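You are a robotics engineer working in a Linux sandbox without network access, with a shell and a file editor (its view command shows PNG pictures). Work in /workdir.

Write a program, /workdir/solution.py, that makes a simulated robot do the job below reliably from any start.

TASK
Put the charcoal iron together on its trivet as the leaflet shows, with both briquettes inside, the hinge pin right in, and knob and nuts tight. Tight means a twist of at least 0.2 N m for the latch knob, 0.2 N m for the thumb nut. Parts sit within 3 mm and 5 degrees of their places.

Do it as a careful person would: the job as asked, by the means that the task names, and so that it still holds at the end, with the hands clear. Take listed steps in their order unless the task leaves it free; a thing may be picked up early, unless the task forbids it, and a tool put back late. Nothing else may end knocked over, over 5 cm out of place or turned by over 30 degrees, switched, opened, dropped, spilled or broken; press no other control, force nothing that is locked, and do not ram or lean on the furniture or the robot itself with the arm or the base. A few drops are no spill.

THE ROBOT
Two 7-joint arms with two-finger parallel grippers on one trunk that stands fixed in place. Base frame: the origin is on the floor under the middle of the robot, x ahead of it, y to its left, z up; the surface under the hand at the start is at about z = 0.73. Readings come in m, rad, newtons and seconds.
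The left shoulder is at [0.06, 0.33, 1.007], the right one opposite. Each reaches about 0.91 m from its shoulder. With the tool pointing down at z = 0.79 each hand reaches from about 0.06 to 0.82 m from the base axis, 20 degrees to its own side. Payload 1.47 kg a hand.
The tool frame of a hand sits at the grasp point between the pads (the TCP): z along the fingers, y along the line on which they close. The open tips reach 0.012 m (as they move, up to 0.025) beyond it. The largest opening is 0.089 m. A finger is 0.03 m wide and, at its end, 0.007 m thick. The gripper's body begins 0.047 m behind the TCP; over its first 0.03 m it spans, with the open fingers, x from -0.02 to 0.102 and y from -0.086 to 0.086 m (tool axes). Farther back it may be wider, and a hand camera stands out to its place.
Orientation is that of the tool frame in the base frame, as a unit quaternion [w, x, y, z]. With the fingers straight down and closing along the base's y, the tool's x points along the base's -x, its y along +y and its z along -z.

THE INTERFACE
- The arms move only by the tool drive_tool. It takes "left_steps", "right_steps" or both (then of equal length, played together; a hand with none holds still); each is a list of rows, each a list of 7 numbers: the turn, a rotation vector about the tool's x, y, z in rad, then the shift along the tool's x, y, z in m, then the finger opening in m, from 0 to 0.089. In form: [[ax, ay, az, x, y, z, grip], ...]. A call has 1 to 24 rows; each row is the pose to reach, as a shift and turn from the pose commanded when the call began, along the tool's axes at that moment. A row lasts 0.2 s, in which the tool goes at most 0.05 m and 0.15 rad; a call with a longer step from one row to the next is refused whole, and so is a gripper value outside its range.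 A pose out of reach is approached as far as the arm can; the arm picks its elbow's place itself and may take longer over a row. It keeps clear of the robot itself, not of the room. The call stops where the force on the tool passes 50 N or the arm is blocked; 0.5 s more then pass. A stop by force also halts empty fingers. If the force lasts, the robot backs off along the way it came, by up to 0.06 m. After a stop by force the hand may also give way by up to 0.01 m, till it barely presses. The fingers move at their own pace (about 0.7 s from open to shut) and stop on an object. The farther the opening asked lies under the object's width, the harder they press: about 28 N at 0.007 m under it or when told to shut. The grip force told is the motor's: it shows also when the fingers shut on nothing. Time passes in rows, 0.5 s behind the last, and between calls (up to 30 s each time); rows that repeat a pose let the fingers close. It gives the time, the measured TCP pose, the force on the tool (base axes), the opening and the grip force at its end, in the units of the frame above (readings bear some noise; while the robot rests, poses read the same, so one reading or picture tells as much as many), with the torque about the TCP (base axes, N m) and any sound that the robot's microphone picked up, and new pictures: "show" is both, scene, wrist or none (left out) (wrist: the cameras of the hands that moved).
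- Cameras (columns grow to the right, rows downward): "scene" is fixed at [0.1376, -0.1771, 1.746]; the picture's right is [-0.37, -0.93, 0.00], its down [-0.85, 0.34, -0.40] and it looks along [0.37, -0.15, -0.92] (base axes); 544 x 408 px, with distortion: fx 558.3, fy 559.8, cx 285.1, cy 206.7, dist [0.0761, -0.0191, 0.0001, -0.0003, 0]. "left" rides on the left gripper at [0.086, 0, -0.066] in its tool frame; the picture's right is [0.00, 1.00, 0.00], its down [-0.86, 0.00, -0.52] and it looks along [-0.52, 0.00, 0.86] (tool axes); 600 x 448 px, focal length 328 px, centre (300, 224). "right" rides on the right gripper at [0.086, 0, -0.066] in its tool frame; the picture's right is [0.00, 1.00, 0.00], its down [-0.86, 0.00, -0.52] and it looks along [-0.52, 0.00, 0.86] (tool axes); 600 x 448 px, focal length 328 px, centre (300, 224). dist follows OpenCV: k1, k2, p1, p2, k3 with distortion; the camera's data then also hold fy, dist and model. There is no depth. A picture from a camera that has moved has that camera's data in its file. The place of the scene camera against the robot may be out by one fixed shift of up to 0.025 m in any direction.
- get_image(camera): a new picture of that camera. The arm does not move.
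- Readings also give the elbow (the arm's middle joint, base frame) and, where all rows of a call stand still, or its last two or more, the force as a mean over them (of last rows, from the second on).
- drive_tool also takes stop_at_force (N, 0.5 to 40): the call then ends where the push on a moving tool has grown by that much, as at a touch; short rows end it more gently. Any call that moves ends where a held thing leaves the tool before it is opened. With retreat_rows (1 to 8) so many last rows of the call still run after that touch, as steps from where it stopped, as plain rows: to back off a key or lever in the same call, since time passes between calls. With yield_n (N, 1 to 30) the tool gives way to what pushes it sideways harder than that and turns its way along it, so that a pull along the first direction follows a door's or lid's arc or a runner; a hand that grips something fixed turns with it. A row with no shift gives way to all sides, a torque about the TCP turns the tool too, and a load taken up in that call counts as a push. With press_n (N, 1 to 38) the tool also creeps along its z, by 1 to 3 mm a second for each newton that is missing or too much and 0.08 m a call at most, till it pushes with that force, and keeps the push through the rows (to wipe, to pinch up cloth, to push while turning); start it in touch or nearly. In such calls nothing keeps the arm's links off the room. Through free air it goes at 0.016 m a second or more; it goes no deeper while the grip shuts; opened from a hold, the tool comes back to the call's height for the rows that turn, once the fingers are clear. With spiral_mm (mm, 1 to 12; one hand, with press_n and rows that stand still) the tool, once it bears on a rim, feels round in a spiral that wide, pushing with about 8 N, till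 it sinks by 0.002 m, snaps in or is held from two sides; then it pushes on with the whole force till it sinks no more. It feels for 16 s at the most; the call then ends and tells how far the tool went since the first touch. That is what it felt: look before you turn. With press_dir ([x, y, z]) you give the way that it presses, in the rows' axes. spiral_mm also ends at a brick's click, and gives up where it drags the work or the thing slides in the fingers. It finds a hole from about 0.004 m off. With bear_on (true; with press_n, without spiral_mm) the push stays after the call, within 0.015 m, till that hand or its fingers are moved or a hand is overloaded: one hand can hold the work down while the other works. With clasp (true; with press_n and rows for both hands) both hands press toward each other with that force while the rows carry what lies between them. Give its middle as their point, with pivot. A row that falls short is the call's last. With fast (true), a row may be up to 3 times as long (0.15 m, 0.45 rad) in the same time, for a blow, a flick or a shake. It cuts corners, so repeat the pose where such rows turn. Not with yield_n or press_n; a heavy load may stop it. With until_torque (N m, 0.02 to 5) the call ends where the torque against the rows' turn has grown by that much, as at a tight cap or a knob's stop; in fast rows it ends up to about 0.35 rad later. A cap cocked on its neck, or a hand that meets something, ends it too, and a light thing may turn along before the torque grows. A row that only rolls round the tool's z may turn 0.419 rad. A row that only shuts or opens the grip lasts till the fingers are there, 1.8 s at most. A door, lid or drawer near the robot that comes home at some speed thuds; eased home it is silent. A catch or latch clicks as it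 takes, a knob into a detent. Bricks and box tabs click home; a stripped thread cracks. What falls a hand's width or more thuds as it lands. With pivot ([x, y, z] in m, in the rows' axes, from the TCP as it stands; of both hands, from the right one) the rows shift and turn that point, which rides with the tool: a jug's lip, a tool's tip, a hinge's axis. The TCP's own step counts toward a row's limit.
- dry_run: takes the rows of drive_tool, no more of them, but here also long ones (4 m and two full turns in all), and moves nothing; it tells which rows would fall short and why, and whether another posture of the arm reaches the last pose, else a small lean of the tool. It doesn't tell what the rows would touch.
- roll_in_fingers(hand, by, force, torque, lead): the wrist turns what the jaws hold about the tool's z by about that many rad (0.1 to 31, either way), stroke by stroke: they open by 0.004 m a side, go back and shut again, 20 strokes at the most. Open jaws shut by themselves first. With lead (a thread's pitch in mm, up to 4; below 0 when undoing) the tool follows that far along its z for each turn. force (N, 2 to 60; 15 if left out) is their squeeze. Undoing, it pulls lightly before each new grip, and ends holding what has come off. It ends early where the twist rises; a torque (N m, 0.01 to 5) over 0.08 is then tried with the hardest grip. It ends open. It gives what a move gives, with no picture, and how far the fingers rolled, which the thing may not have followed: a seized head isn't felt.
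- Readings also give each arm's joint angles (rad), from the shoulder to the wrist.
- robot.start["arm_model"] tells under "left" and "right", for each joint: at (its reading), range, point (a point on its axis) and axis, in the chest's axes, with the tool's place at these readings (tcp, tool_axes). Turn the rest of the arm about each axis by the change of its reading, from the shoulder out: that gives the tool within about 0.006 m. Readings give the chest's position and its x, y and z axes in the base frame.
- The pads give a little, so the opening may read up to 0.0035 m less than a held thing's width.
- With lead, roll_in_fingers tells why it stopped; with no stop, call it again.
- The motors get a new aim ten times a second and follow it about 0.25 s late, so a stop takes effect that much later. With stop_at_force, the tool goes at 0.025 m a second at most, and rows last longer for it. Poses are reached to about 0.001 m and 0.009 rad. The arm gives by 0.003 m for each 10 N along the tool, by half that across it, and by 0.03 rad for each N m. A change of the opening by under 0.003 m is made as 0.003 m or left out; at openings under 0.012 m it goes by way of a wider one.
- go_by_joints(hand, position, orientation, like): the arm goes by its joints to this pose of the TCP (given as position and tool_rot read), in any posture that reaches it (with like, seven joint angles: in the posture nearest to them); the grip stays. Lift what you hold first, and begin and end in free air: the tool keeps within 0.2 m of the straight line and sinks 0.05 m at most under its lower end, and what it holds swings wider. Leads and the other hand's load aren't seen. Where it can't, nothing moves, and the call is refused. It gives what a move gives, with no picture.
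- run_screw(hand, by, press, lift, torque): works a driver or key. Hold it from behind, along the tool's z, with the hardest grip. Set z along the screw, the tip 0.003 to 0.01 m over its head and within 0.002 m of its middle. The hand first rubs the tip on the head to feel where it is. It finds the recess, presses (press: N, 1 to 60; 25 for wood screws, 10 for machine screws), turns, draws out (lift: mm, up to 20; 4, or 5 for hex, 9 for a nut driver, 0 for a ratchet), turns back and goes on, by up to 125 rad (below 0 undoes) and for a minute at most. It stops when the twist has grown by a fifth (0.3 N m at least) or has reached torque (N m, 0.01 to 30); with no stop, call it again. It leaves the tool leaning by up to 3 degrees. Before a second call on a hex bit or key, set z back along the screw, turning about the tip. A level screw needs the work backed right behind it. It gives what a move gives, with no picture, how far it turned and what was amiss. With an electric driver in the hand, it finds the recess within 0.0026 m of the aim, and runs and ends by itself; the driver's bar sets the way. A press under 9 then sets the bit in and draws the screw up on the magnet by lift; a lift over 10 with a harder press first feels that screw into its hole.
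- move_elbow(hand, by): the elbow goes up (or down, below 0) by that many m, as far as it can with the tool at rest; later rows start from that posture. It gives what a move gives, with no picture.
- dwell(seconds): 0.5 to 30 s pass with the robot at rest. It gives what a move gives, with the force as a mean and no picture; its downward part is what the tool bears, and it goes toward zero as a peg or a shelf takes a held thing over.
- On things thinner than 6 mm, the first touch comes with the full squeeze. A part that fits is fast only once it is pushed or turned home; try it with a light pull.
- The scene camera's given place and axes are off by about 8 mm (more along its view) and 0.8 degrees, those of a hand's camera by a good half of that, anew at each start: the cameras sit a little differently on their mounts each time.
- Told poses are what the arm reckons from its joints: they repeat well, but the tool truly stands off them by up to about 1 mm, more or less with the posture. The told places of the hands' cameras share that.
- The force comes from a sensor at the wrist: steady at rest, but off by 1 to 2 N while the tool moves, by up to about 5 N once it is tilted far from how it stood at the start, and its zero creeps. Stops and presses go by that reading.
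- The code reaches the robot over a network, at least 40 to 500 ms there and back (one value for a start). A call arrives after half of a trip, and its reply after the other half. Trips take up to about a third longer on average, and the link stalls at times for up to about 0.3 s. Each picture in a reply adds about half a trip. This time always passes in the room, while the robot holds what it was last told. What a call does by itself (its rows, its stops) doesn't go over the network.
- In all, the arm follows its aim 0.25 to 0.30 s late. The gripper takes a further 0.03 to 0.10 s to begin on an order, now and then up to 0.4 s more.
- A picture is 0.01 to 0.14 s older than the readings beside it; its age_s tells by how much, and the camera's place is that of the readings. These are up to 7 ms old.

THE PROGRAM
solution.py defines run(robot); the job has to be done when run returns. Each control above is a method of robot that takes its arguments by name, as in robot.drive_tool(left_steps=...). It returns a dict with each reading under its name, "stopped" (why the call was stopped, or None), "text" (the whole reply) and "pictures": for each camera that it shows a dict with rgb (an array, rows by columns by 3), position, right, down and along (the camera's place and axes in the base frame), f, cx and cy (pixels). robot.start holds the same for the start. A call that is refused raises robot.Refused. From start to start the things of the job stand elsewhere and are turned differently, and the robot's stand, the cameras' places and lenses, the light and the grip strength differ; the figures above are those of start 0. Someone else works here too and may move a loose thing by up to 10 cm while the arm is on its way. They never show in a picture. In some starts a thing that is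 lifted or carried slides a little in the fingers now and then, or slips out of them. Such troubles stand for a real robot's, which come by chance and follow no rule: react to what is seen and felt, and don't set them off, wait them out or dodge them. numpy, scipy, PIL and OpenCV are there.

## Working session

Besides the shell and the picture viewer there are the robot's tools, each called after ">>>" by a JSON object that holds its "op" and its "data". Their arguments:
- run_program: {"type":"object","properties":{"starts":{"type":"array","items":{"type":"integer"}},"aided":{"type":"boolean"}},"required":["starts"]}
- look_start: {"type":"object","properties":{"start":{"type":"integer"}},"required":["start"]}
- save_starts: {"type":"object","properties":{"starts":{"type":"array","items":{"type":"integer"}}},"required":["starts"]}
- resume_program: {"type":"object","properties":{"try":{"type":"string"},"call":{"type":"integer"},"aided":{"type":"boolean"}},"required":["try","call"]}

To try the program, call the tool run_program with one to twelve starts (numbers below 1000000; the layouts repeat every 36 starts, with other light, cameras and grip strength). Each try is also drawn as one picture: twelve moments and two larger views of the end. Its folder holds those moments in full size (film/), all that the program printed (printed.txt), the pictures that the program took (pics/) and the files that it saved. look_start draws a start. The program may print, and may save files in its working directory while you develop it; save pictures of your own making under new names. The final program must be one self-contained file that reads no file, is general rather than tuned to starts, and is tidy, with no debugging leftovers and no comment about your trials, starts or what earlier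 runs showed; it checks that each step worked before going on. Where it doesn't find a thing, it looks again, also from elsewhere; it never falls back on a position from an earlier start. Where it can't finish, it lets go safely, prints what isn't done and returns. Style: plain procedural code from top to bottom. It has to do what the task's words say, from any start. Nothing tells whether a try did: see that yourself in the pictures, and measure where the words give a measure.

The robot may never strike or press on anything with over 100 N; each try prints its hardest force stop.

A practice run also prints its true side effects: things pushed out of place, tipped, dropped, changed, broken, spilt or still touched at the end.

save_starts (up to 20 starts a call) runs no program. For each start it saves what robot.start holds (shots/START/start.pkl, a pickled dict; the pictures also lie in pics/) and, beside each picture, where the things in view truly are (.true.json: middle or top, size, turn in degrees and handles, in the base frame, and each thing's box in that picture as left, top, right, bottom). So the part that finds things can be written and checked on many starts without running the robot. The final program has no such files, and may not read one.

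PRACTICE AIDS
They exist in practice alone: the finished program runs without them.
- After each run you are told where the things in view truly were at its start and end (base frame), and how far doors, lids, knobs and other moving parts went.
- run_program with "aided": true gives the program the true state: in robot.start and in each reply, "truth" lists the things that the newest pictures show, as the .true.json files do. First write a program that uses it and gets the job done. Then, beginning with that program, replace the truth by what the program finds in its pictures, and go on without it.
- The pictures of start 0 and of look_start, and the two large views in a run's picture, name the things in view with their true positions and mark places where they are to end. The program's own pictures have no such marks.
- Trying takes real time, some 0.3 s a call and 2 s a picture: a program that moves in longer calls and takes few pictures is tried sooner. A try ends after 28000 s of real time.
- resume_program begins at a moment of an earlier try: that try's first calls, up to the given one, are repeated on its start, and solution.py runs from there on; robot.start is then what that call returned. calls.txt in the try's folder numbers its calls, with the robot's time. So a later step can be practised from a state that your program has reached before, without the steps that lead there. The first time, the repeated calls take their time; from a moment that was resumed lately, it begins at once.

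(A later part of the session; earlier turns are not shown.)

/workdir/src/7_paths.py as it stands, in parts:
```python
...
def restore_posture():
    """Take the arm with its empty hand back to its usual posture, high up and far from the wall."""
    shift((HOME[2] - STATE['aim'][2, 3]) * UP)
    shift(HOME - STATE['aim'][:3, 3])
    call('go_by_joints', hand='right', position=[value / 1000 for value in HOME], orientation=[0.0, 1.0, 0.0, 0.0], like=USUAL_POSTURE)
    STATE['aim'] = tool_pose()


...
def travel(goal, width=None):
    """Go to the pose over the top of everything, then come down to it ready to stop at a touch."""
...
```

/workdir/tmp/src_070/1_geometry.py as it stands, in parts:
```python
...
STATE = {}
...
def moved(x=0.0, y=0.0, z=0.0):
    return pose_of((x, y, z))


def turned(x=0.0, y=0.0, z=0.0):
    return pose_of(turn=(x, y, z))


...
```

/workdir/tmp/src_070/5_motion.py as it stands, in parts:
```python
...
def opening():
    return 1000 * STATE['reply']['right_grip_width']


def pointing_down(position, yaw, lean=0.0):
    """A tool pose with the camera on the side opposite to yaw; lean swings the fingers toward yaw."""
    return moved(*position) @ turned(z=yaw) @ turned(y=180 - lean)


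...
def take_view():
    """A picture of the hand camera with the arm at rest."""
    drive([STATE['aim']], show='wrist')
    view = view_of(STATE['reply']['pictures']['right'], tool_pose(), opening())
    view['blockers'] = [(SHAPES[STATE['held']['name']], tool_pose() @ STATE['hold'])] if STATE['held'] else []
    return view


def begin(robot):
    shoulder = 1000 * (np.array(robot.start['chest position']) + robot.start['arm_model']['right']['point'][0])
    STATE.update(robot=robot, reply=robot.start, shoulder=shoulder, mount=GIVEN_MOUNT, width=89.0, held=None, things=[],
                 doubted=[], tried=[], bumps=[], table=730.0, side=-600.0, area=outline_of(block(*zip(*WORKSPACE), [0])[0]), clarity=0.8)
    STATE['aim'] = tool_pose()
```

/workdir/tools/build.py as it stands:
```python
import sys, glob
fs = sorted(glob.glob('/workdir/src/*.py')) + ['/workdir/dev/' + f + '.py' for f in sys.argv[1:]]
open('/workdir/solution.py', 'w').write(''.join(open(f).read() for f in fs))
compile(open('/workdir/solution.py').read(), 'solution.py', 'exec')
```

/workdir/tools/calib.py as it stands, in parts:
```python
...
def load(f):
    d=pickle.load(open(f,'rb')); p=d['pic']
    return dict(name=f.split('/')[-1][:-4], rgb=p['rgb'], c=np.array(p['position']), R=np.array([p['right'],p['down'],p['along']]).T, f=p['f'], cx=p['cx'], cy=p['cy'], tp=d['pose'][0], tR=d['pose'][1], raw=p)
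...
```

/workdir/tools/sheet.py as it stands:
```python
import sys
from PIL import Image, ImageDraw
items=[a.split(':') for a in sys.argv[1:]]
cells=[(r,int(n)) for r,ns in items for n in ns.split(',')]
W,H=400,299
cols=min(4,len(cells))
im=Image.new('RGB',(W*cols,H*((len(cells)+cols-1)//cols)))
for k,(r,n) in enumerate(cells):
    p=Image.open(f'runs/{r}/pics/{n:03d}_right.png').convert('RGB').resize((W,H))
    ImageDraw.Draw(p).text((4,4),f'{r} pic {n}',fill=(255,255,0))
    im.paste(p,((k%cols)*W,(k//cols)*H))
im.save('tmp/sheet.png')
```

```bash
cd /workdir; cp tmp/final_070.py solution.py; grep -n "==== 5" -A60 runs/072_start961/trace.txt | cut -c1-210 | head -90; echo; grep -n "==== 5" -A40 runs/072_start925/trace.txt | cut -c1-200
```

```text
106: 259   582 carry_out ==== 5 knob
107- 259   582 plan_grip -> knob tool [ 414.7 -548.1  764.8] y177.1 t34.9 w40 hold [-1.   0.  19.9] lean 90.0 side 0.0
108- 262   591 sight -> [ 424.7 -553.2  748.4] y-21.7 t122.8 s0.70 
109- 265   596 sight -> [ 424.7 -553.2  748.4] y-21.6 t123.0 s0.71 
110- 267   605 sight -> [ 424.7 -553.1  748.4] y-22.1 t122.8 s0.83 
111- 271   613 pick_up -> w26.4 hold [-0.8  0.  19.7] lean 90.0 side 0.0
112- 272   614 measure_hold -> [ 0.  -0.  19.3] lean 89.8 side 0.0 s0.73 
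113- 272   614 set_down start
114- 273   618 ELBOW now 59
115- 280   637 feel -> 8.3 F [ 0.5 -0.4 -0.5]
116- 281   638 let_go F [ 0.6 -0.2 -1.2] T 0.0
117- 283   642 plan_grip -> knob tool [ 465.4 -104.4  760.6] y180.0 t45.0 w40 hold [-3.9  0.  25. ] lean 45.0 side 0.0
118- 285   648 sight -> [ 479.8 -103.7  739.9] y160.9 t87.7 s0.58 
119- 288   653 sight -> [ 479.7 -103.6  740. ] y162.1 t88.0 s0.58 
120- 288   653 reconsider -> [ 479.7 -103.6  740. ] y162.1 t88.0 s0.60 
121- 290   663 sight -> [ 479.7 -103.7  740. ] y152.4 t88.6 s0.40 
122- 294   671 pick_up -> w26.4 hold [-4.7  0.  25.5] lean 45.0 side 0.0
123- 295   672 measure_hold -> [-5.2 -0.1 25.4] lean 45.3 side 0.1 s0.48 
124- 295   672 set_down start
125- 299   685 feel -> 4.5 F [ 0.8 -1.6 -0.5]
126- 300   686 let_go F [ 0.5 -1.8 -1.2] T 0.21
127- 302   690 plan_grip -> knob tool [ 465.4 -104.3  760.6] y180.0 t45.0 w40 hold [-3.9  0.  25. ] lean 45.0 side 0.0
128- 305   696 sight -> [ 481.6 -104.2  740.2] y-122.9 t88.9 s0.53 
129- 308   702 sight -> [ 481.2 -104.3  740.1] y-142.6 t87.9 s0.58 
130- 308   702 reconsider -> [ 481.2 -104.3  740.1] y-142.6 t87.9 s0.56 
131- 310   711 sight -> [ 481.2 -104.3  740.2] y-127.5 t88.6 s0.41 
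132- 314   720 pick_up -> w26.4 hold [-3.8  0.  25.1] lean 45.0 side 0.0
133- 315   721 measure_hold -> [-3.9 -0.2 25.1] lean 44.8 side 0.1 s0.43 
134- 315   721 set_down start
135- 319   734 feel -> 6.2 F [ 0.7 -1.8 -0.6]
136- 320   735 let_go F [ 0.7 -1.9 -1.5] T 0.2
137- 322   738 plan_grip -> knob tool [ 465.4 -104.3  760.6] y180.0 t45.0 w40 hold [-3.9  0.  25. ] lean 45.0 side 0.0
138- 325   745 sight -> [ 480.4 -106.1  741. ] y97.7 t88.7 s0.57 
139- 328   751 sight -> [ 480.4 -106.   741.1] y98.9 t88.6 s0.53 
140- 328   751 reconsider -> [ 480.4 -106.   741.1] y98.9 t88.6 s0.58 
141- 328   751 plan_grip -> knob tool [ 464.7 -110.3  763. ] y181.0 t44.5 w40 hold [-3.9  0.  27. ] lean 45.0 side 0.0
142- 330   760 sight -> [ 480.5 -106.   741.1] y96.3 t89.0 s0.44 
143- 333   766 sight -> [ 480.5 -106.   741.1] y96.4 t89.0 s0.56 
144- 333   766 reconsider -> [ 480.5 -106.   741.1] y96.4 t89.0 s0.56 
145- 335   778 sight -> [ 480.7 -106.   741.3] y86.8 t90.7 s0.53 
146- 339   787 pick_up -> w26.4 hold [-3.8  0.  27.4] lean 45.0 side 0.0
147- 340   788 measure_hold -> [-3.6 -0.3 27.3] lean 45.9 side 0.0 s0.51 
148- 340   788 set_down start
149- 341   791 STOPPED stopped in row 5 (right hand): the held thing left the tool; the commanded pose is now the measured one fetch/set_down/travel
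150- 341   791 set_down SETBACK it slipped out of the fingers
151- 341   791 search for knob
152- 346   804 RESTORED [ 28.  -13.1   1.  115.5   0.1  77.5  28.9]
153- 361   861 ELBOW now 50
154- 391   943 ELBOW now 47
155- 413   982 search ->  lacking: knob
156- 413   982 search for knob
157- 430  1072 ELBOW now 50
158- 457  1150 ELBOW now 17
159- 479  1189 search -> knob [ 481.7 -191.   821. ] y59.7 t9.0 s0.18  lacking: 
160- 479  1189 plan_grip -> knob tool [ 480.9 -194.1  852.7] y179.9 t5.8 w40 hold [ 1.4  0.  31.8] lean 8.0 side -0.0
161- 481  1223 sight -> [ 484.7 -193.3  820. ] y61.1 t19.1 s0.14 
162- 484  1228 sight -> [ 487.7 -193.6  820.2] y65.3 t19.1 s0.21 
163- 484  1228 reconsider SETBACK what lies there is something else
164- 484  1228 search for knob
165- 526  1366 ELBOW now 44
166- 548  1406 search ->  lacking: knob

87: 208   412 carry_out ==== 5 knob
88- 208   412 plan_grip -> knob tool [ 414.1 -548.7  764.5] y178.1 t34.5 w40 hold [-1.   0.  19.9] lean 90.0 side 0.0
89- 211   421 sight -> [ 424.3 -552.6  748.3] y-24.6 t123.5 s0.59 
90- 214   425 sight -> [ 424.3 -552.8  748.5] y-20.9 t123.9 s0.64 
91- 216   434 sight -> [ 424.4 -552.9  748.2] y-21.3 t123.2 s0.67 
92- 220   441 pick_up -> w26.5 hold [-1.5  0.  20.5] lean 90.0 side 0.0
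93- 221   442 measure_hold -> [ 1.5 -0.2 17.8] lean 89.7 side 0.0 s0.71 
94- 221   442 set_down start
95- 222   445 ELBOW now 63
96- 229   461 feel -> 9.9 F [-0.2 -0.1  0.1]
97- 230   462 let_go F [-0.2  0.  -0.5] T 0.0
98- 232   465 plan_grip -> knob tool [ 464.6 -103.9  760.2] y180.0 t45.0 w40 hold [-3.9  0.  25. ] lean 45.0 side 0.0
99- 234   470 sight -> [ 478.7 -100.   741. ] y-98.0 t87.4 s0.49 
100- 235   472 ASTRAY [-6.7 -9.6 -8.5] [6.6 1.4 6.5] [ 128.3   71.1  -97.   133.  -113.6  -38.   174.2]
101- 236   473 ASTRAY [ 13.4   0.9 -27.5] [5.6 1.1 5.8] [ 127.5   72.   -96.3  132.3 -113.9  -38.4  174.4]
102- 236   473 feel -> 30.6 F [ 0.  -0.3  0.3]
103- 237   474 plan_grip -> knob tool [458.  -93.1 762.4] y180.7 t54.4 w31 hold [-5.3  0.  30.1] lean 35.0 side 0.0
104- 238   477 ASTRAY [26.3 45.3 14.2] [ 4.9 -8.7  5.9] [ 127.8   72.8 -100.7  130.2 -117.3  -42.6  175.2]
105- 239   478 ASTRAY [26.3 45.3 14.2] [ 4.9 -8.7  5.9] [ 127.8   72.8 -100.7  130.2 -117.3  -42.6  175.2]
106- 239   478 feel -> 54.3 F [ 0.1 -0.5  0.2]
107- 240   479 plan_grip -> knob tool [458.  -93.1 762.4] y180.7 t54.4 w31 hold [-5.3  0.  30.1] lean 35.0 side 0.0
108- 241   483 ASTRAY [49.1 54.4 -3.8] [ 4.9 -8.7  5.9] [ 127.5   72.7 -104.9  128.2 -120.   -46.3  175.1]
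109- 242   483 ASTRAY [48.6 54.2 -3.3] [ 4.9 -8.7  5.9] [ 127.5   72.7 -104.7  128.3 -119.9  -46.2  175.1]
110- 242   483 feel -> 72.9 F [ 0.  -0.5  0.2]
111- 243   485 plan_grip -> knob tool [ 469.3 -104.6  763.7] y359.3 t29.5 w40 hold [ 2.3  0.  24.9] lean -60.0 side 0.0
112- 249   501 RESTORED [ 28.7 -13.2   0.4 115.5   0.   77.7  29.1]
113- 254   509 sight -> [478.3 -99.9 741. ] y-96.3 t87.6 s0.60 
114- 257   513 sight -> [478.3 -99.7 741.1] y-95.7 t87.6 s0.73 
115- 257   513 reconsider -> [478.3 -99.7 741.1] y-95.7 t87.6 s0.67 
116- 259   522 sight -> [478.4 -99.8 741.2] y-93.6 t88.4 s0.70 
117- 263   530 pick_up -> w26.5 hold [ 2.3  0.  25.4] lean -60.0 side 0.0
118- 264   531 measure_hold -> [ 2.5 -0.  25.1] lean -60.8 side -0.1 s0.63 
119- 264   531 set_down start
120- 268   543 feel -> 6.4 F [ 0.3 -0.1  0.4]
121- 269   544 let_go F [ 0.3 -0.1  0.4] T -0.01
122- 271   547 plan_grip -> knob tool [481.3 -98.9 759.1] y150.1 t55.0 w40 hold [-0.3 -0.  30.1] lean 35.0 side -0.0
123- 277   558 sight -> [ 502.7 -113.2  741. ] y-128.0 t87.3 s0.49 
124- 280   563 sight -> [ 502.8 -112.9  741.2] y-126.0 t87.6 s0.51 
125- 280   563 reconsider -> [ 502.8 -112.9  741.2] y-126.0 t87.6 s0.55 
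126- 280   563 plan_grip -> knob tool [ 481.9 -103.9  760.3] y149.6 t62.9 w40 hold [-6.8 -0.  29. ] lean 25.0 side 0.0
127- 283   572 sight -> [ 503.  -113.   741.2] y-125.1 t88.0 s0.42 
```

View /workdir/runs/072_start961/film.png

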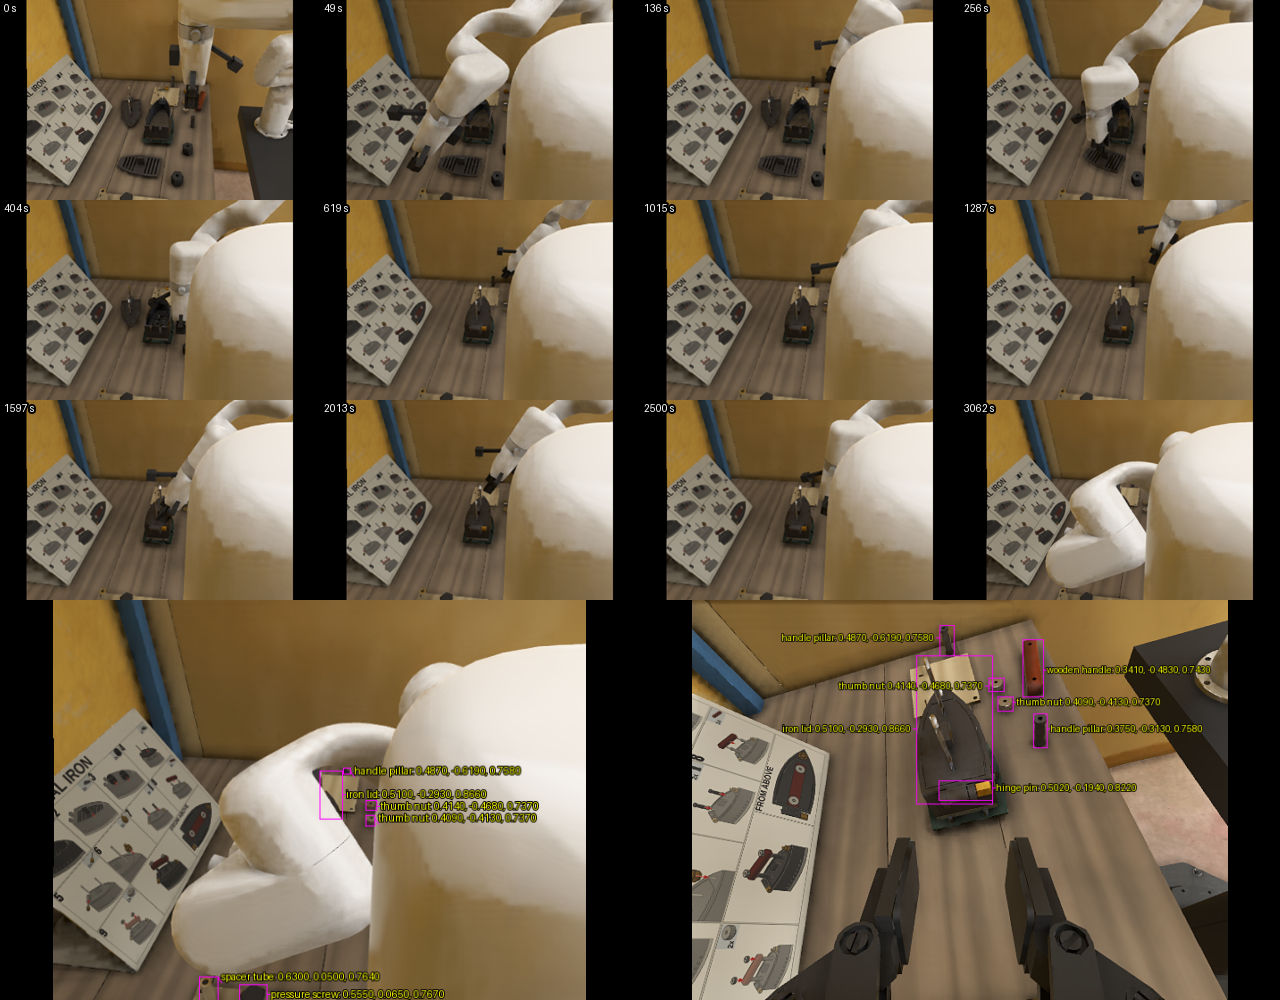

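```bash
cd /workdir; sed -n '221,250p' runs/072_start925/moves.txt | cut -c1-175 | sed 's/ T \[[^]]*\]//'; sed -n '338,346p' runs/072_start961/moves.txt | cut -c1-260| sed 's/ T \[[^]]*\]//'; sed -n '127,160p' runs/072_start925/trace.txt | cut -c1-150; python3 - <<'E'
import pickle
V=pickle.load(open('/workdir/runs/072_start961/views.pkl','rb')); print(len(V),V[-1]['call'])
E
ls runs/072_start961/pics/*_right.png | wc -l; ls runs/072_start961/pics | grep right.png | sed -n '100,135p' | tr '\n' ' '; ls runs/072_start961/film
```

```text
221 442.1 fetch/take_view 1 [ 414.  -548.5  784.5] y176.0 t36.0 F [-0.2 -0.3 -0.3] w26.5 26.1 el80/188 j92,-22,-125,164,12,-32,-53 
222 444.8 fetch/set_down/travel/mind_elbow 0 [ 413.8 -548.5  784.6] y176.0 t36.0 F [-0.3 -0.1 -0.6] w26.5 26.1 el63/202 j99,-19,-135,164,3,-32,-44 
223 445.9 fetch/set_down/travel 2 [ 414.3 -548.4  832.8] y176.3 t35.9 F [-0.2  0.  -0.5] w26.5 26.3 el21/274 j67,-3,-111,164,-33,-21,-12 
224 447.5 fetch/set_down/travel 5 [ 426.  -464.2  857.1] y177.5 t29.2 F [ 0.  -0.7 -0.2] w26.5 26.0 el-80/383 j72,19,-111,149,-107,-25,81 
225 450.9 fetch/set_down/travel 14 [ 461.7 -209.2  952.8] y179.8 t8.9 F [ 0.3  0.  -0.3] w26.5 26.3 el-170/543 j77,55,-98,107,-124,-78,149 
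226 452.9 fetch/set_down/travel 7 [ 476.4 -103.5  852.7] y180.1 t0.5 F [-0.5 -0.3 -0.8] w26.5 26.2 el-143/562 j71,66,-82,92,-114,-81,163 
227 457.1 fetch/set_down/travel/feel/move 18 [ 477.7 -103.9  769.6] y180.1 t0.3 F [-0.4 -0.3 -0.6] w26.5 25.8 el-145/568 j69,71,-74,94,-109,-74,160 
228 459.9 fetch/set_down/feel/move 20 [ 478.3 -104.   761.5] y180.1 t0.3 F [-0.3 -0.1  0.2] w26.5 25.8 el-145/570 j69,72,-74,94,-108,-73,160 stopped in 
229 461.0 fetch/set_down/feel/move 11 [ 478.3 -104.   761.5] y180.1 t0.3 F [-0.2 -0.1  0.1] w26.5 25.8 el-145/569 j69,72,-74,94,-108,-73,160 stopped in
230 462.0 fetch/set_down/shift/move 2 [ 478.2 -104.3  762.4] y180.1 t0.3 F [-0.2  0.  -0.5] w26.5 25.9 el-145/569 j69,72,-74,94,-108,-73,160 
231 463.4 fetch/set_down/let_go/set_grip 3 [ 478.2 -104.2  762.3] y180.1 t0.3 F [-0.2 -0.1  0. ] w39.8 0.1 el-145/569 j69,72,-74,94,-108,-73,160 
232 464.8 fetch/set_down/let_go/back_off/move 4 [ 477.8 -104.   807. ] y180.1 t0.2 F [-0.4 -0.1  0. ] w39.8 0.1 el-144/566 j70,68,-77,93,-112,-77,161 
233 469.7 fetch/approach/travel 9 [384.  -55.2 852.2] y179.6 t45.2 F [ 0.1 -0.5 -0.2] w39.8 0.1 el-244/562 j133,72,-99,142,-98,-37,166 
234 470.5 fetch/approach/take_view 1 [383.5 -54.2 851.9] y179.7 t45.1 F [-0.1 -0.3  0.2] w39.8 0.0 el-244/562 j133,72,-99,142,-98,-37,166 
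235 472.1 fetch/approach/travel 4 [393.2 -63.8 856.5] y180.4 t44.4 F [-0.2 -0.2  0.2] w39.8 0.0 el-234/571 j128,71,-97,133,-114,-38,174 
236 473.1 fetch/approach/travel/feel/move 9 [395.3 -65.1 852.5] y180.4 t44.4 F [ 0.  -0.3  0.3] w39.8 0.1 el-233/575 j127,72,-96,132,-114,-38,174 
237 474.3 fetch/approach/travel/shift/move 3 [394.4 -64.6 882.6] y180.4 t44.4 F [ 0.  -0.3  0.3] w39.8 0.0 el-233/574 j128,72,-101,131,-117,-42,175 
238 477.3 fetch/approach/travel 4 [394.1 -63.6 882.4] y180.4 t44.6 F [ 0.  -0.3  0. ] w30.4 0.1 el-234/574 j128,73,-101,130,-117,-43,175 
239 478.1 fetch/approach/travel/feel/move 12 [394.1 -63.6 882.4] y180.4 t44.6 F [ 0.1 -0.5  0.2] w30.4 0.1 el-234/574 j128,73,-101,130,-117,-43,175 
240 479.3 fetch/approach/travel/shift/move 3 [394.4 -64.2 911.8] y180.4 t44.6 F [ 0.  -0.3  0.4] w30.4 0.0 el-231/572 j127,72,-105,128,-120,-46,175 
241 482.6 fetch/approach/travel 5 [393.8 -63.1 911.6] y180.4 t44.6 F [-0.1 -0.4  0.1] w30.4 0.1 el-231/574 j127,73,-105,128,-120,-46,175 
242 483.4 fetch/approach/travel/feel/move 16 [393.9 -63.1 910.9] y180.4 t44.6 F [ 0.  -0.5  0.2] w30.4 0.1 el-232/574 j127,73,-105,128,-120,-46,175 
243 484.6 fetch/approach/travel/shift/move 3 [393.4 -63.5 940.7] y180.4 t44.6 F [ 0.1 -0.4  0. ] w30.4 0.0 el-230/574 j127,73,-109,126,-121,-50,174 
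244 488.4 fetch/approach/travel 5 [396.8 -64.8 929.3] y204.5 t41.8 F [ 0.  -0.5  0.2] w39.8 0.2 el-224/562 j127,66,-107,128,-122,-46,145 
245 490.0 fetch/approach/travel 5 [401.9 -67.5 916.6] y241.6 t38.2 F [-0.3 -0.2  0.4] w39.8 0.1 el-197/532 j127,52,-102,128,-131,-37,116 
246 491.6 fetch/approach/travel 5 [406.8 -70.2 903. ] y282.4 t34.8 F [-0.2 -0.5  0. ] w39.8 0.0 el-155/496 j126,38,-96,127,-141,-30,88 
247 493.6 fetch/approach/travel/restore_posture/shift/move 7 [ 406.2  -70.2 1060.8] y282.3 t34.8 F [-0.2 -0.2  0.2] w39.8 0.1 el-150/483 j128,38,-112,108,-
248 495.0 fetch/approach/travel/restore_posture/shift/move 4 [ 419.4 -130.4 1059.7] y282.6 t34.9 F [-0.2 -0.2  0.3] w39.8 0.0 el-140/454 j133,33,-121,114,
249 500.8 fetch/approach/travel/restore_posture 0 [ 419.8 -129.9 1060.3] y179.9 t0.1 F [-0.1  0.1  0.1] w39.8 0.0 el-1/316 j29,-13,0,116,0,78,29 
250 503.4 fetch/approach/travel 10 [ 418.6 -111.1  995.4] y240.6 t10.3 F [-0.7  0.  -0.4] w39.8 0.0 el5/297 j36,-18,-3,133,-4,55,-27 
338 784.5 fetch/pick_up/set_grip 3 [ 463.8 -110.3  762.9] y180.7 t46.4 F [ 0.5 -2.1 -1. ] w26.4 28.5 el-238/612 j105,73,-74,153,-32,-51,109 
339 786.6 fetch/pick_up/feel/move 6 [ 464.1 -109.9  782.7] y180.7 t46.3 F [ 0.4 -2.1 -1.8] w26.4 28.3 el-237/606 j106,70,-78,153,-37,-50,110 
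340 787.8 fetch/take_view 1 [ 464.1 -110.   782.6] y180.7 t46.4 F [ 0.5 -2.1 -1.6] w26.4 27.7 el-237/606 j106,70,-78,153,-37,-50,110 
341 791.4 fetch/set_down/travel 5 [ 463.2 -104.9  856.7] y180.0 t44.0 F [ 0.9 -2.  -1. ] w0.0 19.6 el-187/533 j118,46,-95,147,-74,-22,120 heard: thud|stopped in row 5 (right hand): the held thing left the tool; the commanded pose is now the
342 793.3 fetch/next_to_move/search/scan/look_from/travel 5 [ 432.2 -135.3  898.7] y180.2 t35.0 F [ 0.8 -2.  -1.1] w88.7 0.0 el-193/529 j118,48,-107,138,-112,-37,150 
343 795.2 fetch/next_to_move/search/scan/look_from/travel 5 [ 379.  -184.2  968.8] y180.1 t20.0 F [ 0.8 -0.7 -0.8] w88.7 0.1 el-192/525 j114,48,-119,130,-130,-62,154 
344 797.0 fetch/next_to_move/search/scan/look_from/travel/restore_posture/shift/move 5 [ 379.2 -184.  1060. ] y180.1 t19.9 F [ 0.8 -1.1 -0.6] w88.7 0.1 el-181/518 j111,47,-125,116,-136,-76,158 
345 798.6 fetch/next_to_move/search/scan/look_from/travel/restore_posture/shift/move 4 [ 420.2 -129.7 1058.9] y180.1 t19.9 F [ 0.7 -1.2 -0.8] w88.7 0.0 el-165/534 j100,48,-112,103,-131,-78,166 
346 803.9 fetch/next_to_move/search/scan/look_from/travel/restore_posture 0 [ 420.1 -129.8 1059.7] y180.0 t0.2 F [ 0.7 -0.2 -0.7] w88.7 0.0 el-1/318 j28,-13,1,116,0,78,29 
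 283   572 sight -> [ 503.  -113.   741.2] y-125.1 t88.0 s0.42 
 286   578 sight -> [ 503.1 -112.9  741.2] y-125.4 t87.8 s0.64 
 286   578 reconsider -> [ 503.1 -112.9  741.2] y-125.4 t87.8 s0.57 
 288   590 sight -> [ 503.1 -112.8  741.2] y-125.1 t87.8 s0.62 
 292   598 pick_up -> w26.5 hold [-7.1 -0.  29.4] lean 25.0 side 0.0
 293   598 measure_hold -> [-7.3  0.1 29.3] lean 25.0 side 0.0 s0.49 
 293   598 set_down start
 299   613 feel -> 6.0 F [-0.5 -0.1  0.5]
 300   614 let_go F [-0.3 -0.3  0.4] T -0.01
 302   617 plan_grip -> knob tool [ 493.7 -103.9  756.1] y180.0 t0.0 w40 hold [ 0.  -0.  27.9] lean 0.0 side 0.0
 304   620 sight -> [ 495.  -105.2  728.3] y-150.4 t0.0 s0.72 
 307   624 sight -> [ 495.4 -104.9  728.5] y-149.7 t0.0 s0.90 
 307   624 reconsider -> [ 495.4 -104.9  728.5] y-149.7 t0.0 s0.83 
 309   633 sight -> [ 495.5 -104.8  728.5] y-149.8 t0.0 s0.79 
 313   640 pick_up -> w26.5 hold [ 0.1 -0.  28. ] lean 0.0 side 0.0
 314   641 measure_hold -> [ 0.3 -0.1 28. ] lean -0.3 side -0.0 s0.66 
 319   650 measure_hold -> [-0.2 -0.  28.3] lean -1.0 side -0.0 s0.74 
 319   650 sight_iron -> body [ 509.3 -204.7  745.9] y-90.1 t0.0 s0.68 
 322   658 sight_iron -> body [ 509.6 -205.   746.4] y-90.2 t0.0 s0.58 
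 322   658 measure_hold -> [ 0.  -0.  28.2] lean -0.7 side -0.0 s0.78 
 324   664 work_in -> short 0.0 calls 2 moved [ 0.1 -0.1 -7.4]
 326   667 feel -> 3.4 F [-0.5 -0.3  0.2]
 434   827 turn_home -> yaw 62 rest 0.00: 0.32
 434   827 let_go F [-0.3  0.1  0.4] T 0.32
 436   830 carry_out ==== 6 pillar
 436   830 plan_grip -> pillar tool [ 374.8 -313.2  789.8] y181.3 t0.0 w34 hold [ 0. -0. 61.] lean 0.0 side -0.0
 440   838 sight -> [ 374.5 -313.1  728.1] y1.7 t0.0 s0.73 
 443   841 sight -> [ 374.6 -312.9  728.3] y1.9 t0.0 s0.72 
 445   845 sight -> [ 374.6 -313.   728.1] y2.2 t0.0 s0.91 
 449   852 pick_up -> w17.9 hold [ 0.3  0.  61.3] lean 0.0 side 0.0
 450   853 measure_hold -> [ 0.  -0.  61.3] lean -0.3 side 0.0 s0.81 
 455   861 measure_hold -> [-0.1 -0.  61.1] lean -0.5 side 0.1 s1.01 
 455   861 sight_iron -> lid [ 510.7 -205.5  811.9] y-90.7 t0.0 s0.43 
 458   865 sight_iron -> lid [ 510.6 -205.5  811.6] y-90.7 t0.0 s0.43 
423 1076
424
1143_right.png 115_right.png 118_right.png 121_right.png 124_right.png 129_right.png 133_right.png 135_right.png 138_right.png 148_right.png 152_right.png 154_right.png 159_right.png 163_right.png 165_right.png 167_right.png 169_right.png 172_right.png 174_right.png 176_right.png 179_right.png 182_right.png 187_right.png 190_right.png 193_right.png 196_right.png 206_right.png 209_right.png 211_right.png 216_right.png 220_right.png 222_right.png 225_right.png 235_right.png 238_right.png 240_right.png 00_0s.png
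01_49s.png
02_136s.png
03_256s.png
04_404s.png
05_619s.png
06_1015s.png
07_1287s.png
08_1597s.png
09_2013s.png
10_2500s.png
11_3062s.png
```

```bash
cd /workdir; python3 - <<'E'
import pickle,glob,os
import numpy as np
V=pickle.load(open('/workdir/runs/072_start961/views.pkl','rb'))
fs=sorted(int(os.path.basename(f).split('_')[0]) for f in glob.glob('runs/072_start961/pics/*_right.png'))[1:]
for v,n in zip(V,fs):
    if 335<v['call']<415: print(v['call'],n,np.round(v['tool'][:3,3]),end='; ')
E
```

```text
340 384 [ 464. -110.  783.]; 348 392 [ 379. -184.  969.]; 350 394 [ 489. -184.  969.]; 352 396 [ 489. -105.  969.]; 354 398 [ 379. -105.  969.]; 356 401 [380. -24. 969.]; 358 403 [490. -24. 968.]; 363 408 [ 390. -498.  969.]; 365 411 [ 505. -498.  969.]; 367 413 [ 619. -498.  968.]; 369 415 [ 620. -348.  968.]; 371 417 [ 505. -348.  968.]; 373 419 [ 390. -348.  968.]; 376 422 [ 389. -198.  968.]; 378 424 [ 505. -198.  968.]; 380 426 [ 619. -198.  968.]; 382 428 [620. -48. 969.]; 384 430 [505. -47. 968.]; 386 432 [390. -48. 969.]; 390 437 [ 350. -427.  968.]; 393 440 [ 462. -428.  968.]; 395 442 [ 575. -428.  969.]; 397 444 [ 575. -278.  968.]; 399 446 [ 462. -277.  968.]; 401 448 [ 350. -278.  968.]; 403 450 [ 350. -127.  968.]; 405 452 [ 462. -127.  968.]; 407 454 [ 575. -128.  968.]; 409 456 [574.  22. 968.]; 411 458 [462.  22. 968.]; 413 460 [350.  22. 969.]; 
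```

```bash
cd /workdir; python3 tools/sheet.py 072_start961:384,392,394,396,398,401,403,426,428,456,458,460
```

```text
(no output)
```

View /workdir/tmp/sheet.png

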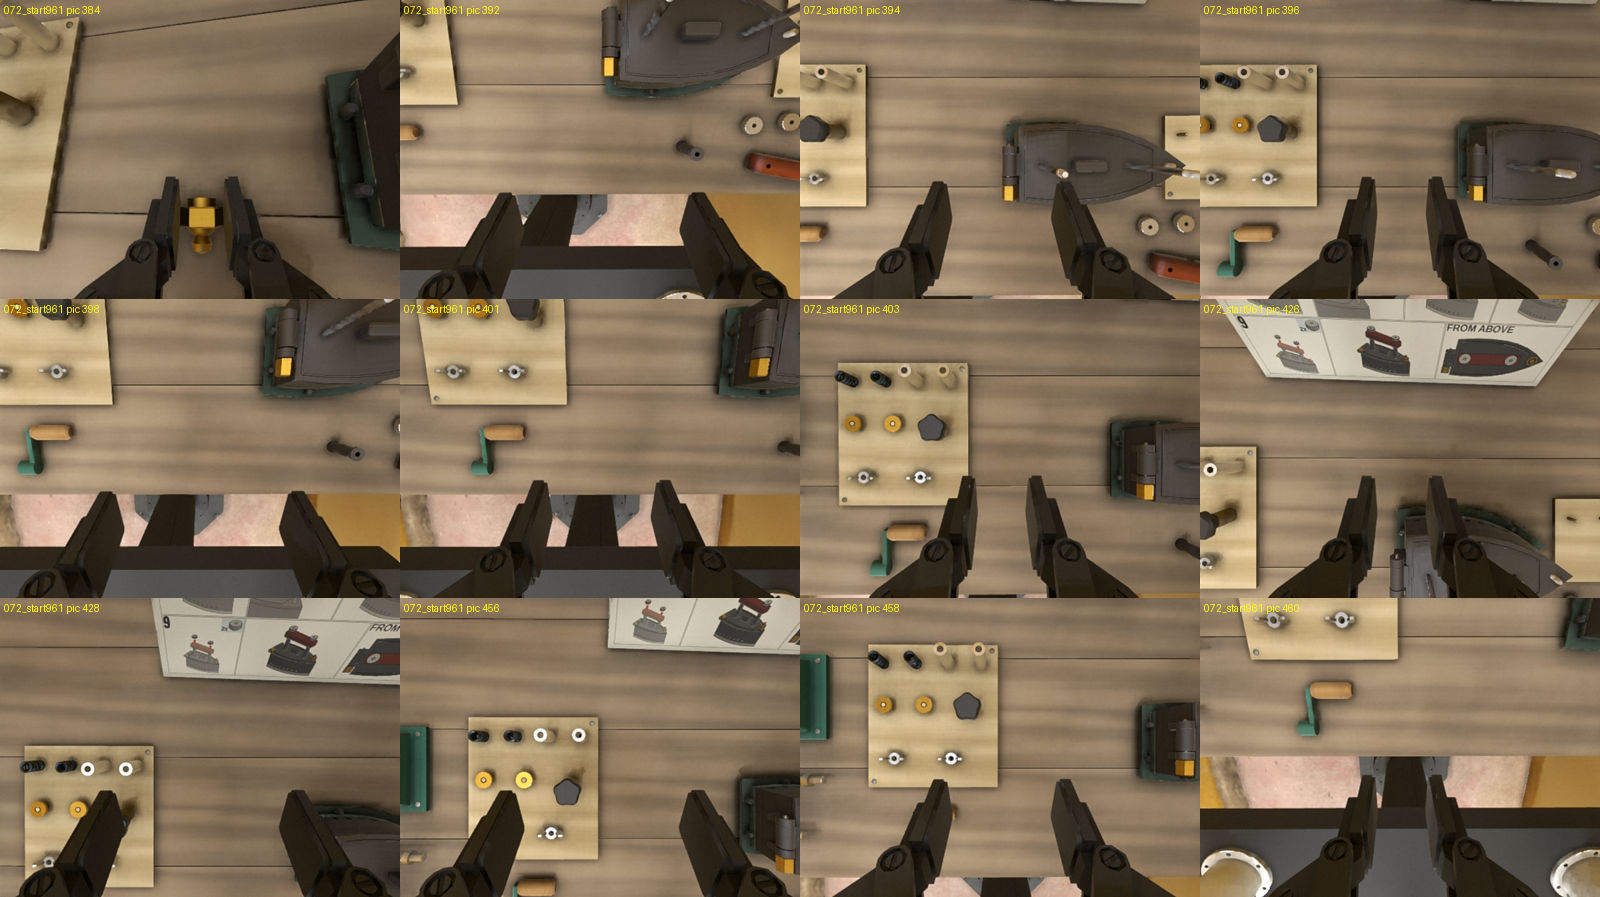

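```bash
cd /workdir; ls runs/072_start961/pics | grep -v right | head; python3 - <<'E'
from PIL import Image
ims=[Image.open(f'/workdir/runs/072_start961/film/{n}.png').convert('RGB') for n in ('05_619s','06_1015s','07_1287s','09_2013s')]
print(ims[0].size)
W,H=ims[0].size
im=Image.new('RGB',(2*W,2*H))
for k,i in enumerate(ims): im.paste(i,((k%2)*W,(k//2)*H))
im=im.resize((int(2*W*1.4),int(2*H*1.4)),Image.LANCZOS); im.save('/workdir/tmp/m.png')
E
grep -n "thud" runs/072_start961/calls.txt | head; sed -n '383,388p' runs/072_start961/calls.txt | cut -c1-200
```

```text
000_left.json
000_left.png
000_scene.json
000_scene.png
(640, 400)
383 898.8 s drive_tool
384 899.8 s drive_tool
385 902.2 s drive_tool
386 903.2 s drive_tool
387 936.2 s drive_tool
388 938.1 s drive_tool
```

View /workdir/tmp/m.png

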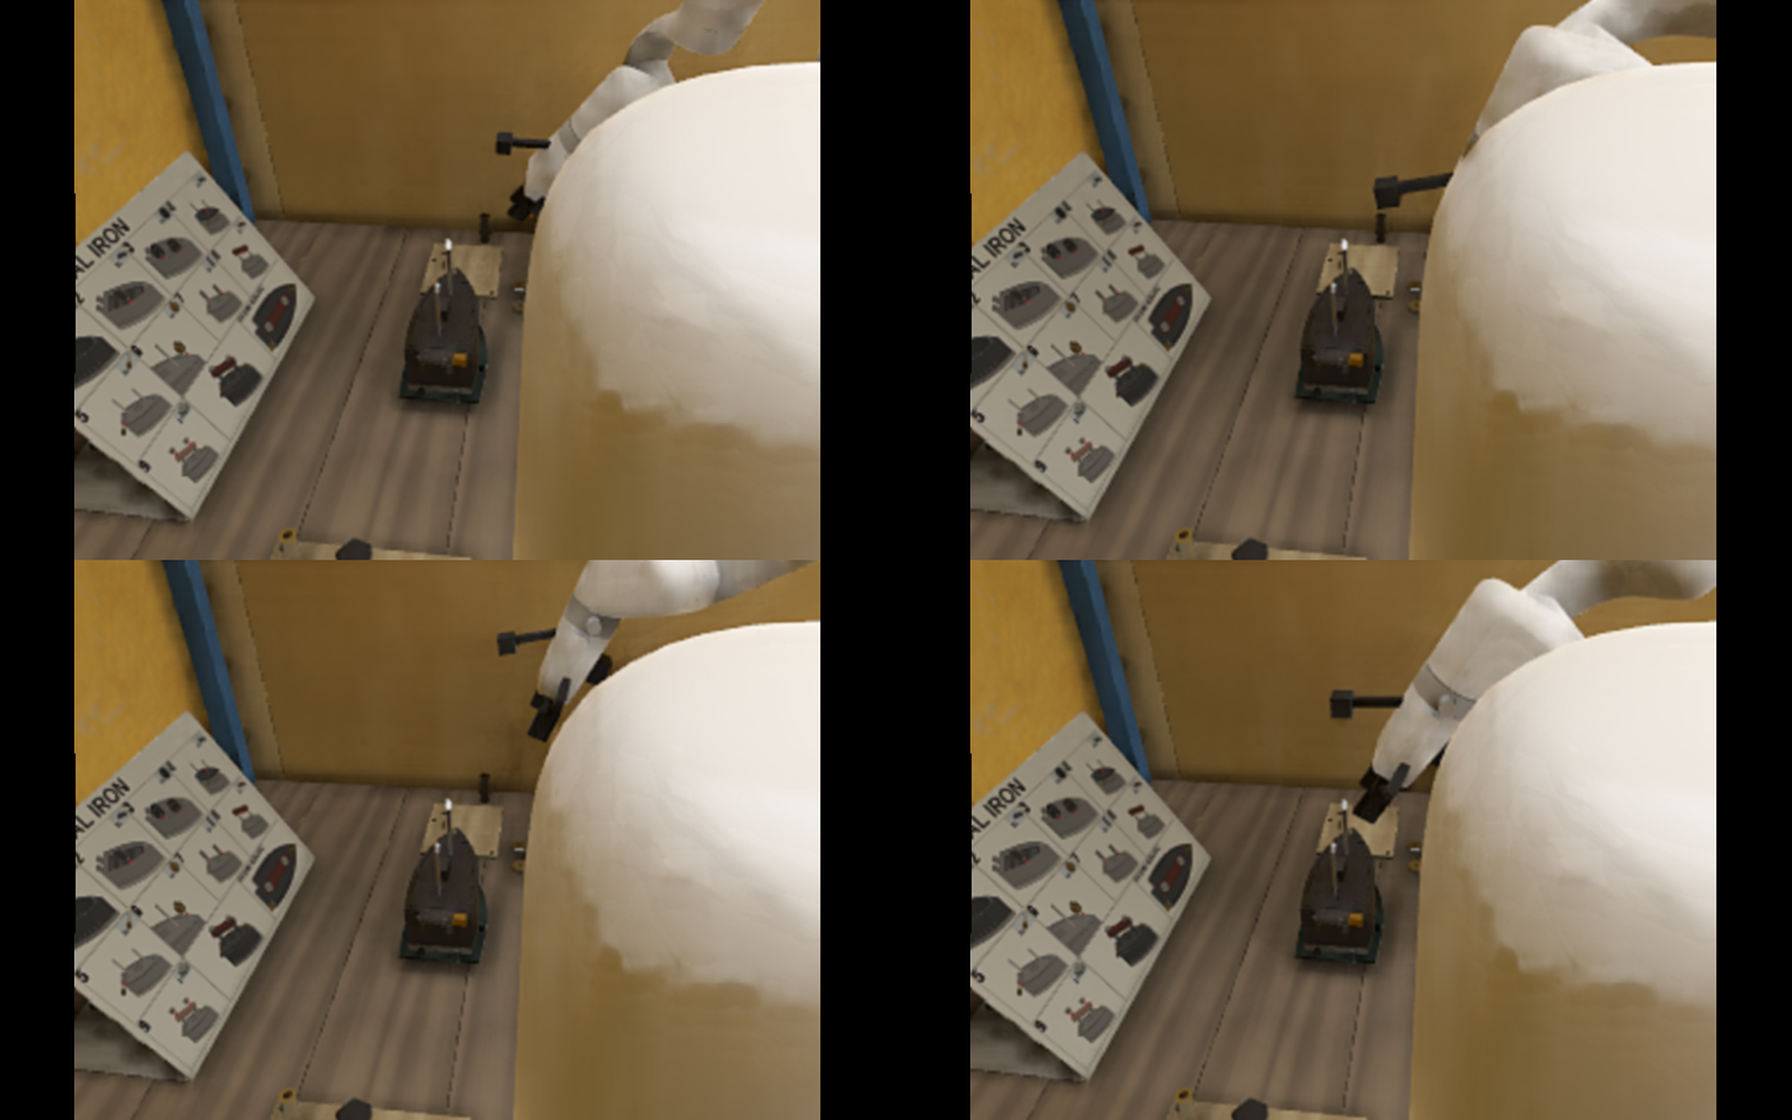

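```bash
cd /workdir; cat > dev/where.py <<'E'


def run(robot):
    begin(robot)
    STATE.update(width=opening(), side=-680.0)
    def tell(tag, r):
        print(tag, [(t['name'], t['centre'], t.get('tilt')) for t in r.get('truth') or [] if 'knob' in t['name']])
    tell('start', robot.start)
    for cam in ('scene', 'right', 'left'):
        tell(cam, robot.get_image(camera=cam))
    STATE['things'] = [dict(name='lid', pose=moved(510, -205, 812) @ turned(z=-90), placed=True)]
    restore_posture()
    for x, y, lean in ((420, -130, 0), (330, -130, -25), (330, -330, -30), (330, 60, -25), (600, -130, 30), (600, 100, 30), (600, -450, 30), (500, 200, 20)):
        try:
            travel(pointing_down((x, y, 1060), 180, lean), 89)
            take_view()
            tell((x, y, lean), STATE['reply'])
        except Setback as e:
            print(e)
    tell('scene', robot.get_image(camera='scene'))
E
python3 tools/build.py where; sed -n '380,390p' runs/072_start961/calls.txt
```

```text
380 892.7 s drive_tool
381 895.3 s drive_tool
382 896.4 s drive_tool
383 898.8 s drive_tool
384 899.8 s drive_tool
385 902.2 s drive_tool
386 903.2 s drive_tool
387 936.2 s drive_tool
388 938.1 s drive_tool
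389 939.7 s drive_tool
390 940.8 s drive_tool
```

>>> {"op": "resume_program", "data": {"try": "072_start961", "call": 386, "aided": true}}

```text
start 961: the program ran to its end; ended at 960 s after 31 calls; force stops 0; side effects: none; picture: runs/073_start961/film.png
truly, at the start (base frame, m): fire grate middle [0.557, -0.091, 0.754], turned -3.0 degrees; charcoal briquette middle [0.418, -0.041, 0.748], turned 34.0 degrees; charcoal briquette middle [0.389, -0.17, 0.748], turned 133.0 degrees; iron lid middle [0.657, -0.376, 0.783], turned 104.0 degrees; hinge pin middle [0.538, -0.57, 0.746], turned -90.0 degrees; handle pillar middle [0.375, -0.313, 0.758], turned 139.0 degrees; handle pillar middle [0.487, -0.619, 0.758], turned -74.0 degrees; wooden handle middle [0.341, -0.483, 0.743], turned -101.0 degrees; latch knob middle [0.411, -0.554, 0.741], turned 32.0 degrees; thumb nut middle [0.409, -0.413, 0.737], turned -36.0 degrees; thumb nut middle [0.414, -0.468, 0.737], turned 101.0 degrees; pressure screw middle [0.555, 0.065, 0.767], turned -90.0 degrees; wing nut middle [0.485, 0.095, 0.749], turned -90.0 degrees; crank middle [0.372, 0.13, 0.741], turned 0.0 degrees; charcoal iron body middle [0.51, -0.293, 0.791], turned -90.0 degrees; spacer tube middle [0.63, 0.05, 0.764], turned -90.0 degrees
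truly, at the end (base frame, m): iron lid middle [0.51, -0.293, 0.866], turned -90.0 degrees; handle pillar middle [0.487, -0.619, 0.758], turned -74.0 degrees; latch knob middle [0.206, -0.063, 0.061], turned -123.0 degrees; thumb nut middle [0.409, -0.413, 0.737], turned -36.0 degrees; thumb nut middle [0.414, -0.468, 0.737], turned 101.0 degrees; pressure screw middle [0.555, 0.065, 0.767], turned -90.0 degrees; wing nut middle [0.485, 0.095, 0.749], turned -90.0 degrees; wing nut middle [0.485, 0.18, 0.749], turned -90.0 degrees; crank middle [0.372, 0.13, 0.741], turned 0.0 degrees; thick washer middle [0.565, 0.135, 0.749], turned -90.0 degrees; thick washer middle [0.565, 0.195, 0.749], turned -90.0 degrees; upper roller middle [0.374, 0.44, 0.759], turned -180.0 degrees; spacer tube middle [0.63, 0.1, 0.764], turned -90.0 degrees; spacer tube middle [0.63, 0.05, 0.764], turned -90.0 degrees; coil spring middle [0.63, 0.15, 0.753], turned -90.0 degrees; lower roller middle [0.454, 0.426, 0.759], turned -180.0 degrees
start [('latch knob', [0.206, -0.063, 0.061], 0)]
scene []
right []
left [('latch knob', [0.206, -0.063, 0.061], 0)]
(420, -130, 0) [('latch knob', [0.206, -0.063, 0.061], 0)]
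(330, -130, -25) [('latch knob', [0.206, -0.063, 0.061], 0)]
(330, -330, -30) [('latch knob', [0.206, -0.063, 0.061], 0)]
(330, 60, -25) [('latch knob', [0.206, -0.063, 0.061], 0)]
(600, -130, 30) [('latch knob', [0.206, -0.063, 0.061], 0)]
(600, 100, 30) [('latch knob', [0.206, -0.063, 0.061], 0)]
(600, -450, 30) [('latch knob', [0.206, -0.063, 0.061], 0)]
(500, 200, 20) [('latch knob', [0.206, -0.063, 0.061], 0)]
scene [('latch knob', [0.206, -0.063, 0.061], 0)]
```

```bash
cd /workdir; cp tmp/final_070.py solution.py; export OMP_NUM_THREADS=1 OPENBLAS_NUM_THREADS=1; ls shots | tr '\n' ' '; python3 - <<'E'
import glob,json,os
seen={}
for f in glob.glob('/workdir/shots/*/pics/*.true.json')+glob.glob('/workdir/shots/*/*.true.json'):
    s=int(f.split('/')[3]); d=json.load(open(f)); d=d['things'] if isinstance(d,dict) and 'things' in d else d
    for t in d:
        if isinstance(t,dict) and t['name'] in ('latch knob','thumb nut','handle pillar','charcoal briquette','wooden handle','fire grate','iron lid'):
            seen.setdefault(s%36,set())
            if t.get('tilt',0)>3: seen[s%36].add((t['name'],t['tilt']))
print(len(seen)); print({k:v for k,v in seen.items() if v})
E
cat tools/plans.py | head -40; cat dev/knob.py dev/drop.py
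```

```text
0 1 10 11 2 3 4 5 6 7 8 9 12
{8: {('thumb nut', 14)}, 6: {('thumb nut', 49)}, 4: {('latch knob', 9)}}
exec(open('/workdir/tools/env.py').read())
class R: start=pickle.load(open('shots/0/start.pkl','rb'))
for s in map(int,sys.argv[1:]):
    begin(R); STATE.update(pickle.load(open(f'tmp/stock{s}.pkl','rb'))); out=[]; t0=time.time()
    for step in STEPS:
        t=loose(step['name'])[0]
        try:
            p=plan_grip(t,[]); tool,h=p['tool'],p['hold']; lean=-np.degrees(np.arctan2(h[0,2],-h[2,2])); G=GRIPS[t['name']]
            less=G['depths'][0]-(finger_reach(G['width'])-apply(h,G['at'])[2]); c=crowding(tool,hand_hull(G['width'],G['wide']),[t])
            out.append(f"{t['name'][:3]} y{yaw_of(tool)%360:.0f}"+(f" L{lean:.0f}" if abs(lean)>.5 else '')+(f" T{180-tilt_of(tool):.0f}" if tilt_of(tool)<179 else '')+(f" d-{less:.0f}" if less>.5 else '')+(' NARROW' if p['wide']<G['wide'] else '')+(' IND' if not ready_to_place(t['name'],h) else '')+(f' c{c:.1f}' if c>1 else '')+(f' wall{wall_gap(tool,hand_hull(G["width"],G["wide"])):.0f}' if wall_gap(tool,hand_hull(G['width'],G['wide']))<8 else '')+(f' el{elbow_gap(tool):.0f}' if elbow_gap(tool)<40 else ''))
        except Setback as e: out.append(t['name']+' NONE')
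        t.update(placed=True,pose=thing_named(step['base'])['pose']@step['seat'])
    print(s,f'{time.time()-t0:.0f}s',', '.join(out),flush=True)

STEPS = STEPS[:5] + [dict(STEPS[5], way=lambda step: set_down())]

import random
_R = random.Random(os.getpid() + int(time.time()))
_drive, _pick = drive, pick_up
_D = dict(at=None, done=set())
def pick_up(thing, plan):
    _D['at'] = None
    _pick(thing, plan)
    if id(thing) not in _D['done'] and _R.random() < dict(grate=0.2, lid=0.2, briquette=0.25).get(thing['name'], 0.45):
        _D['at'] = _R.randrange(8)
    _D['done'].add(id(thing))
def drive(poses, widths=None, anchored=False, **options):
    if STATE['held'] and _D['at'] is not None and not options:
        k = _D['at']; _D['at'] -= len(poses)
        if k < len(poses):
            _D['at'] = None
            w = opening() + 5
            poses = (list(poses) + [poses[-1]] * 3)[:k + 3]
            log('DROP', STATE['held']['name'], _ps(poses[k] @ STATE['hold']))
            _drive(poses, [0] * k + [w] * 3)
            _drive([STATE['aim']] * 3, [0] * 3)
            log('DROP FAILED'); raise Setback('drop failed')
    return _drive(poses, widths, anchored, **options)
```

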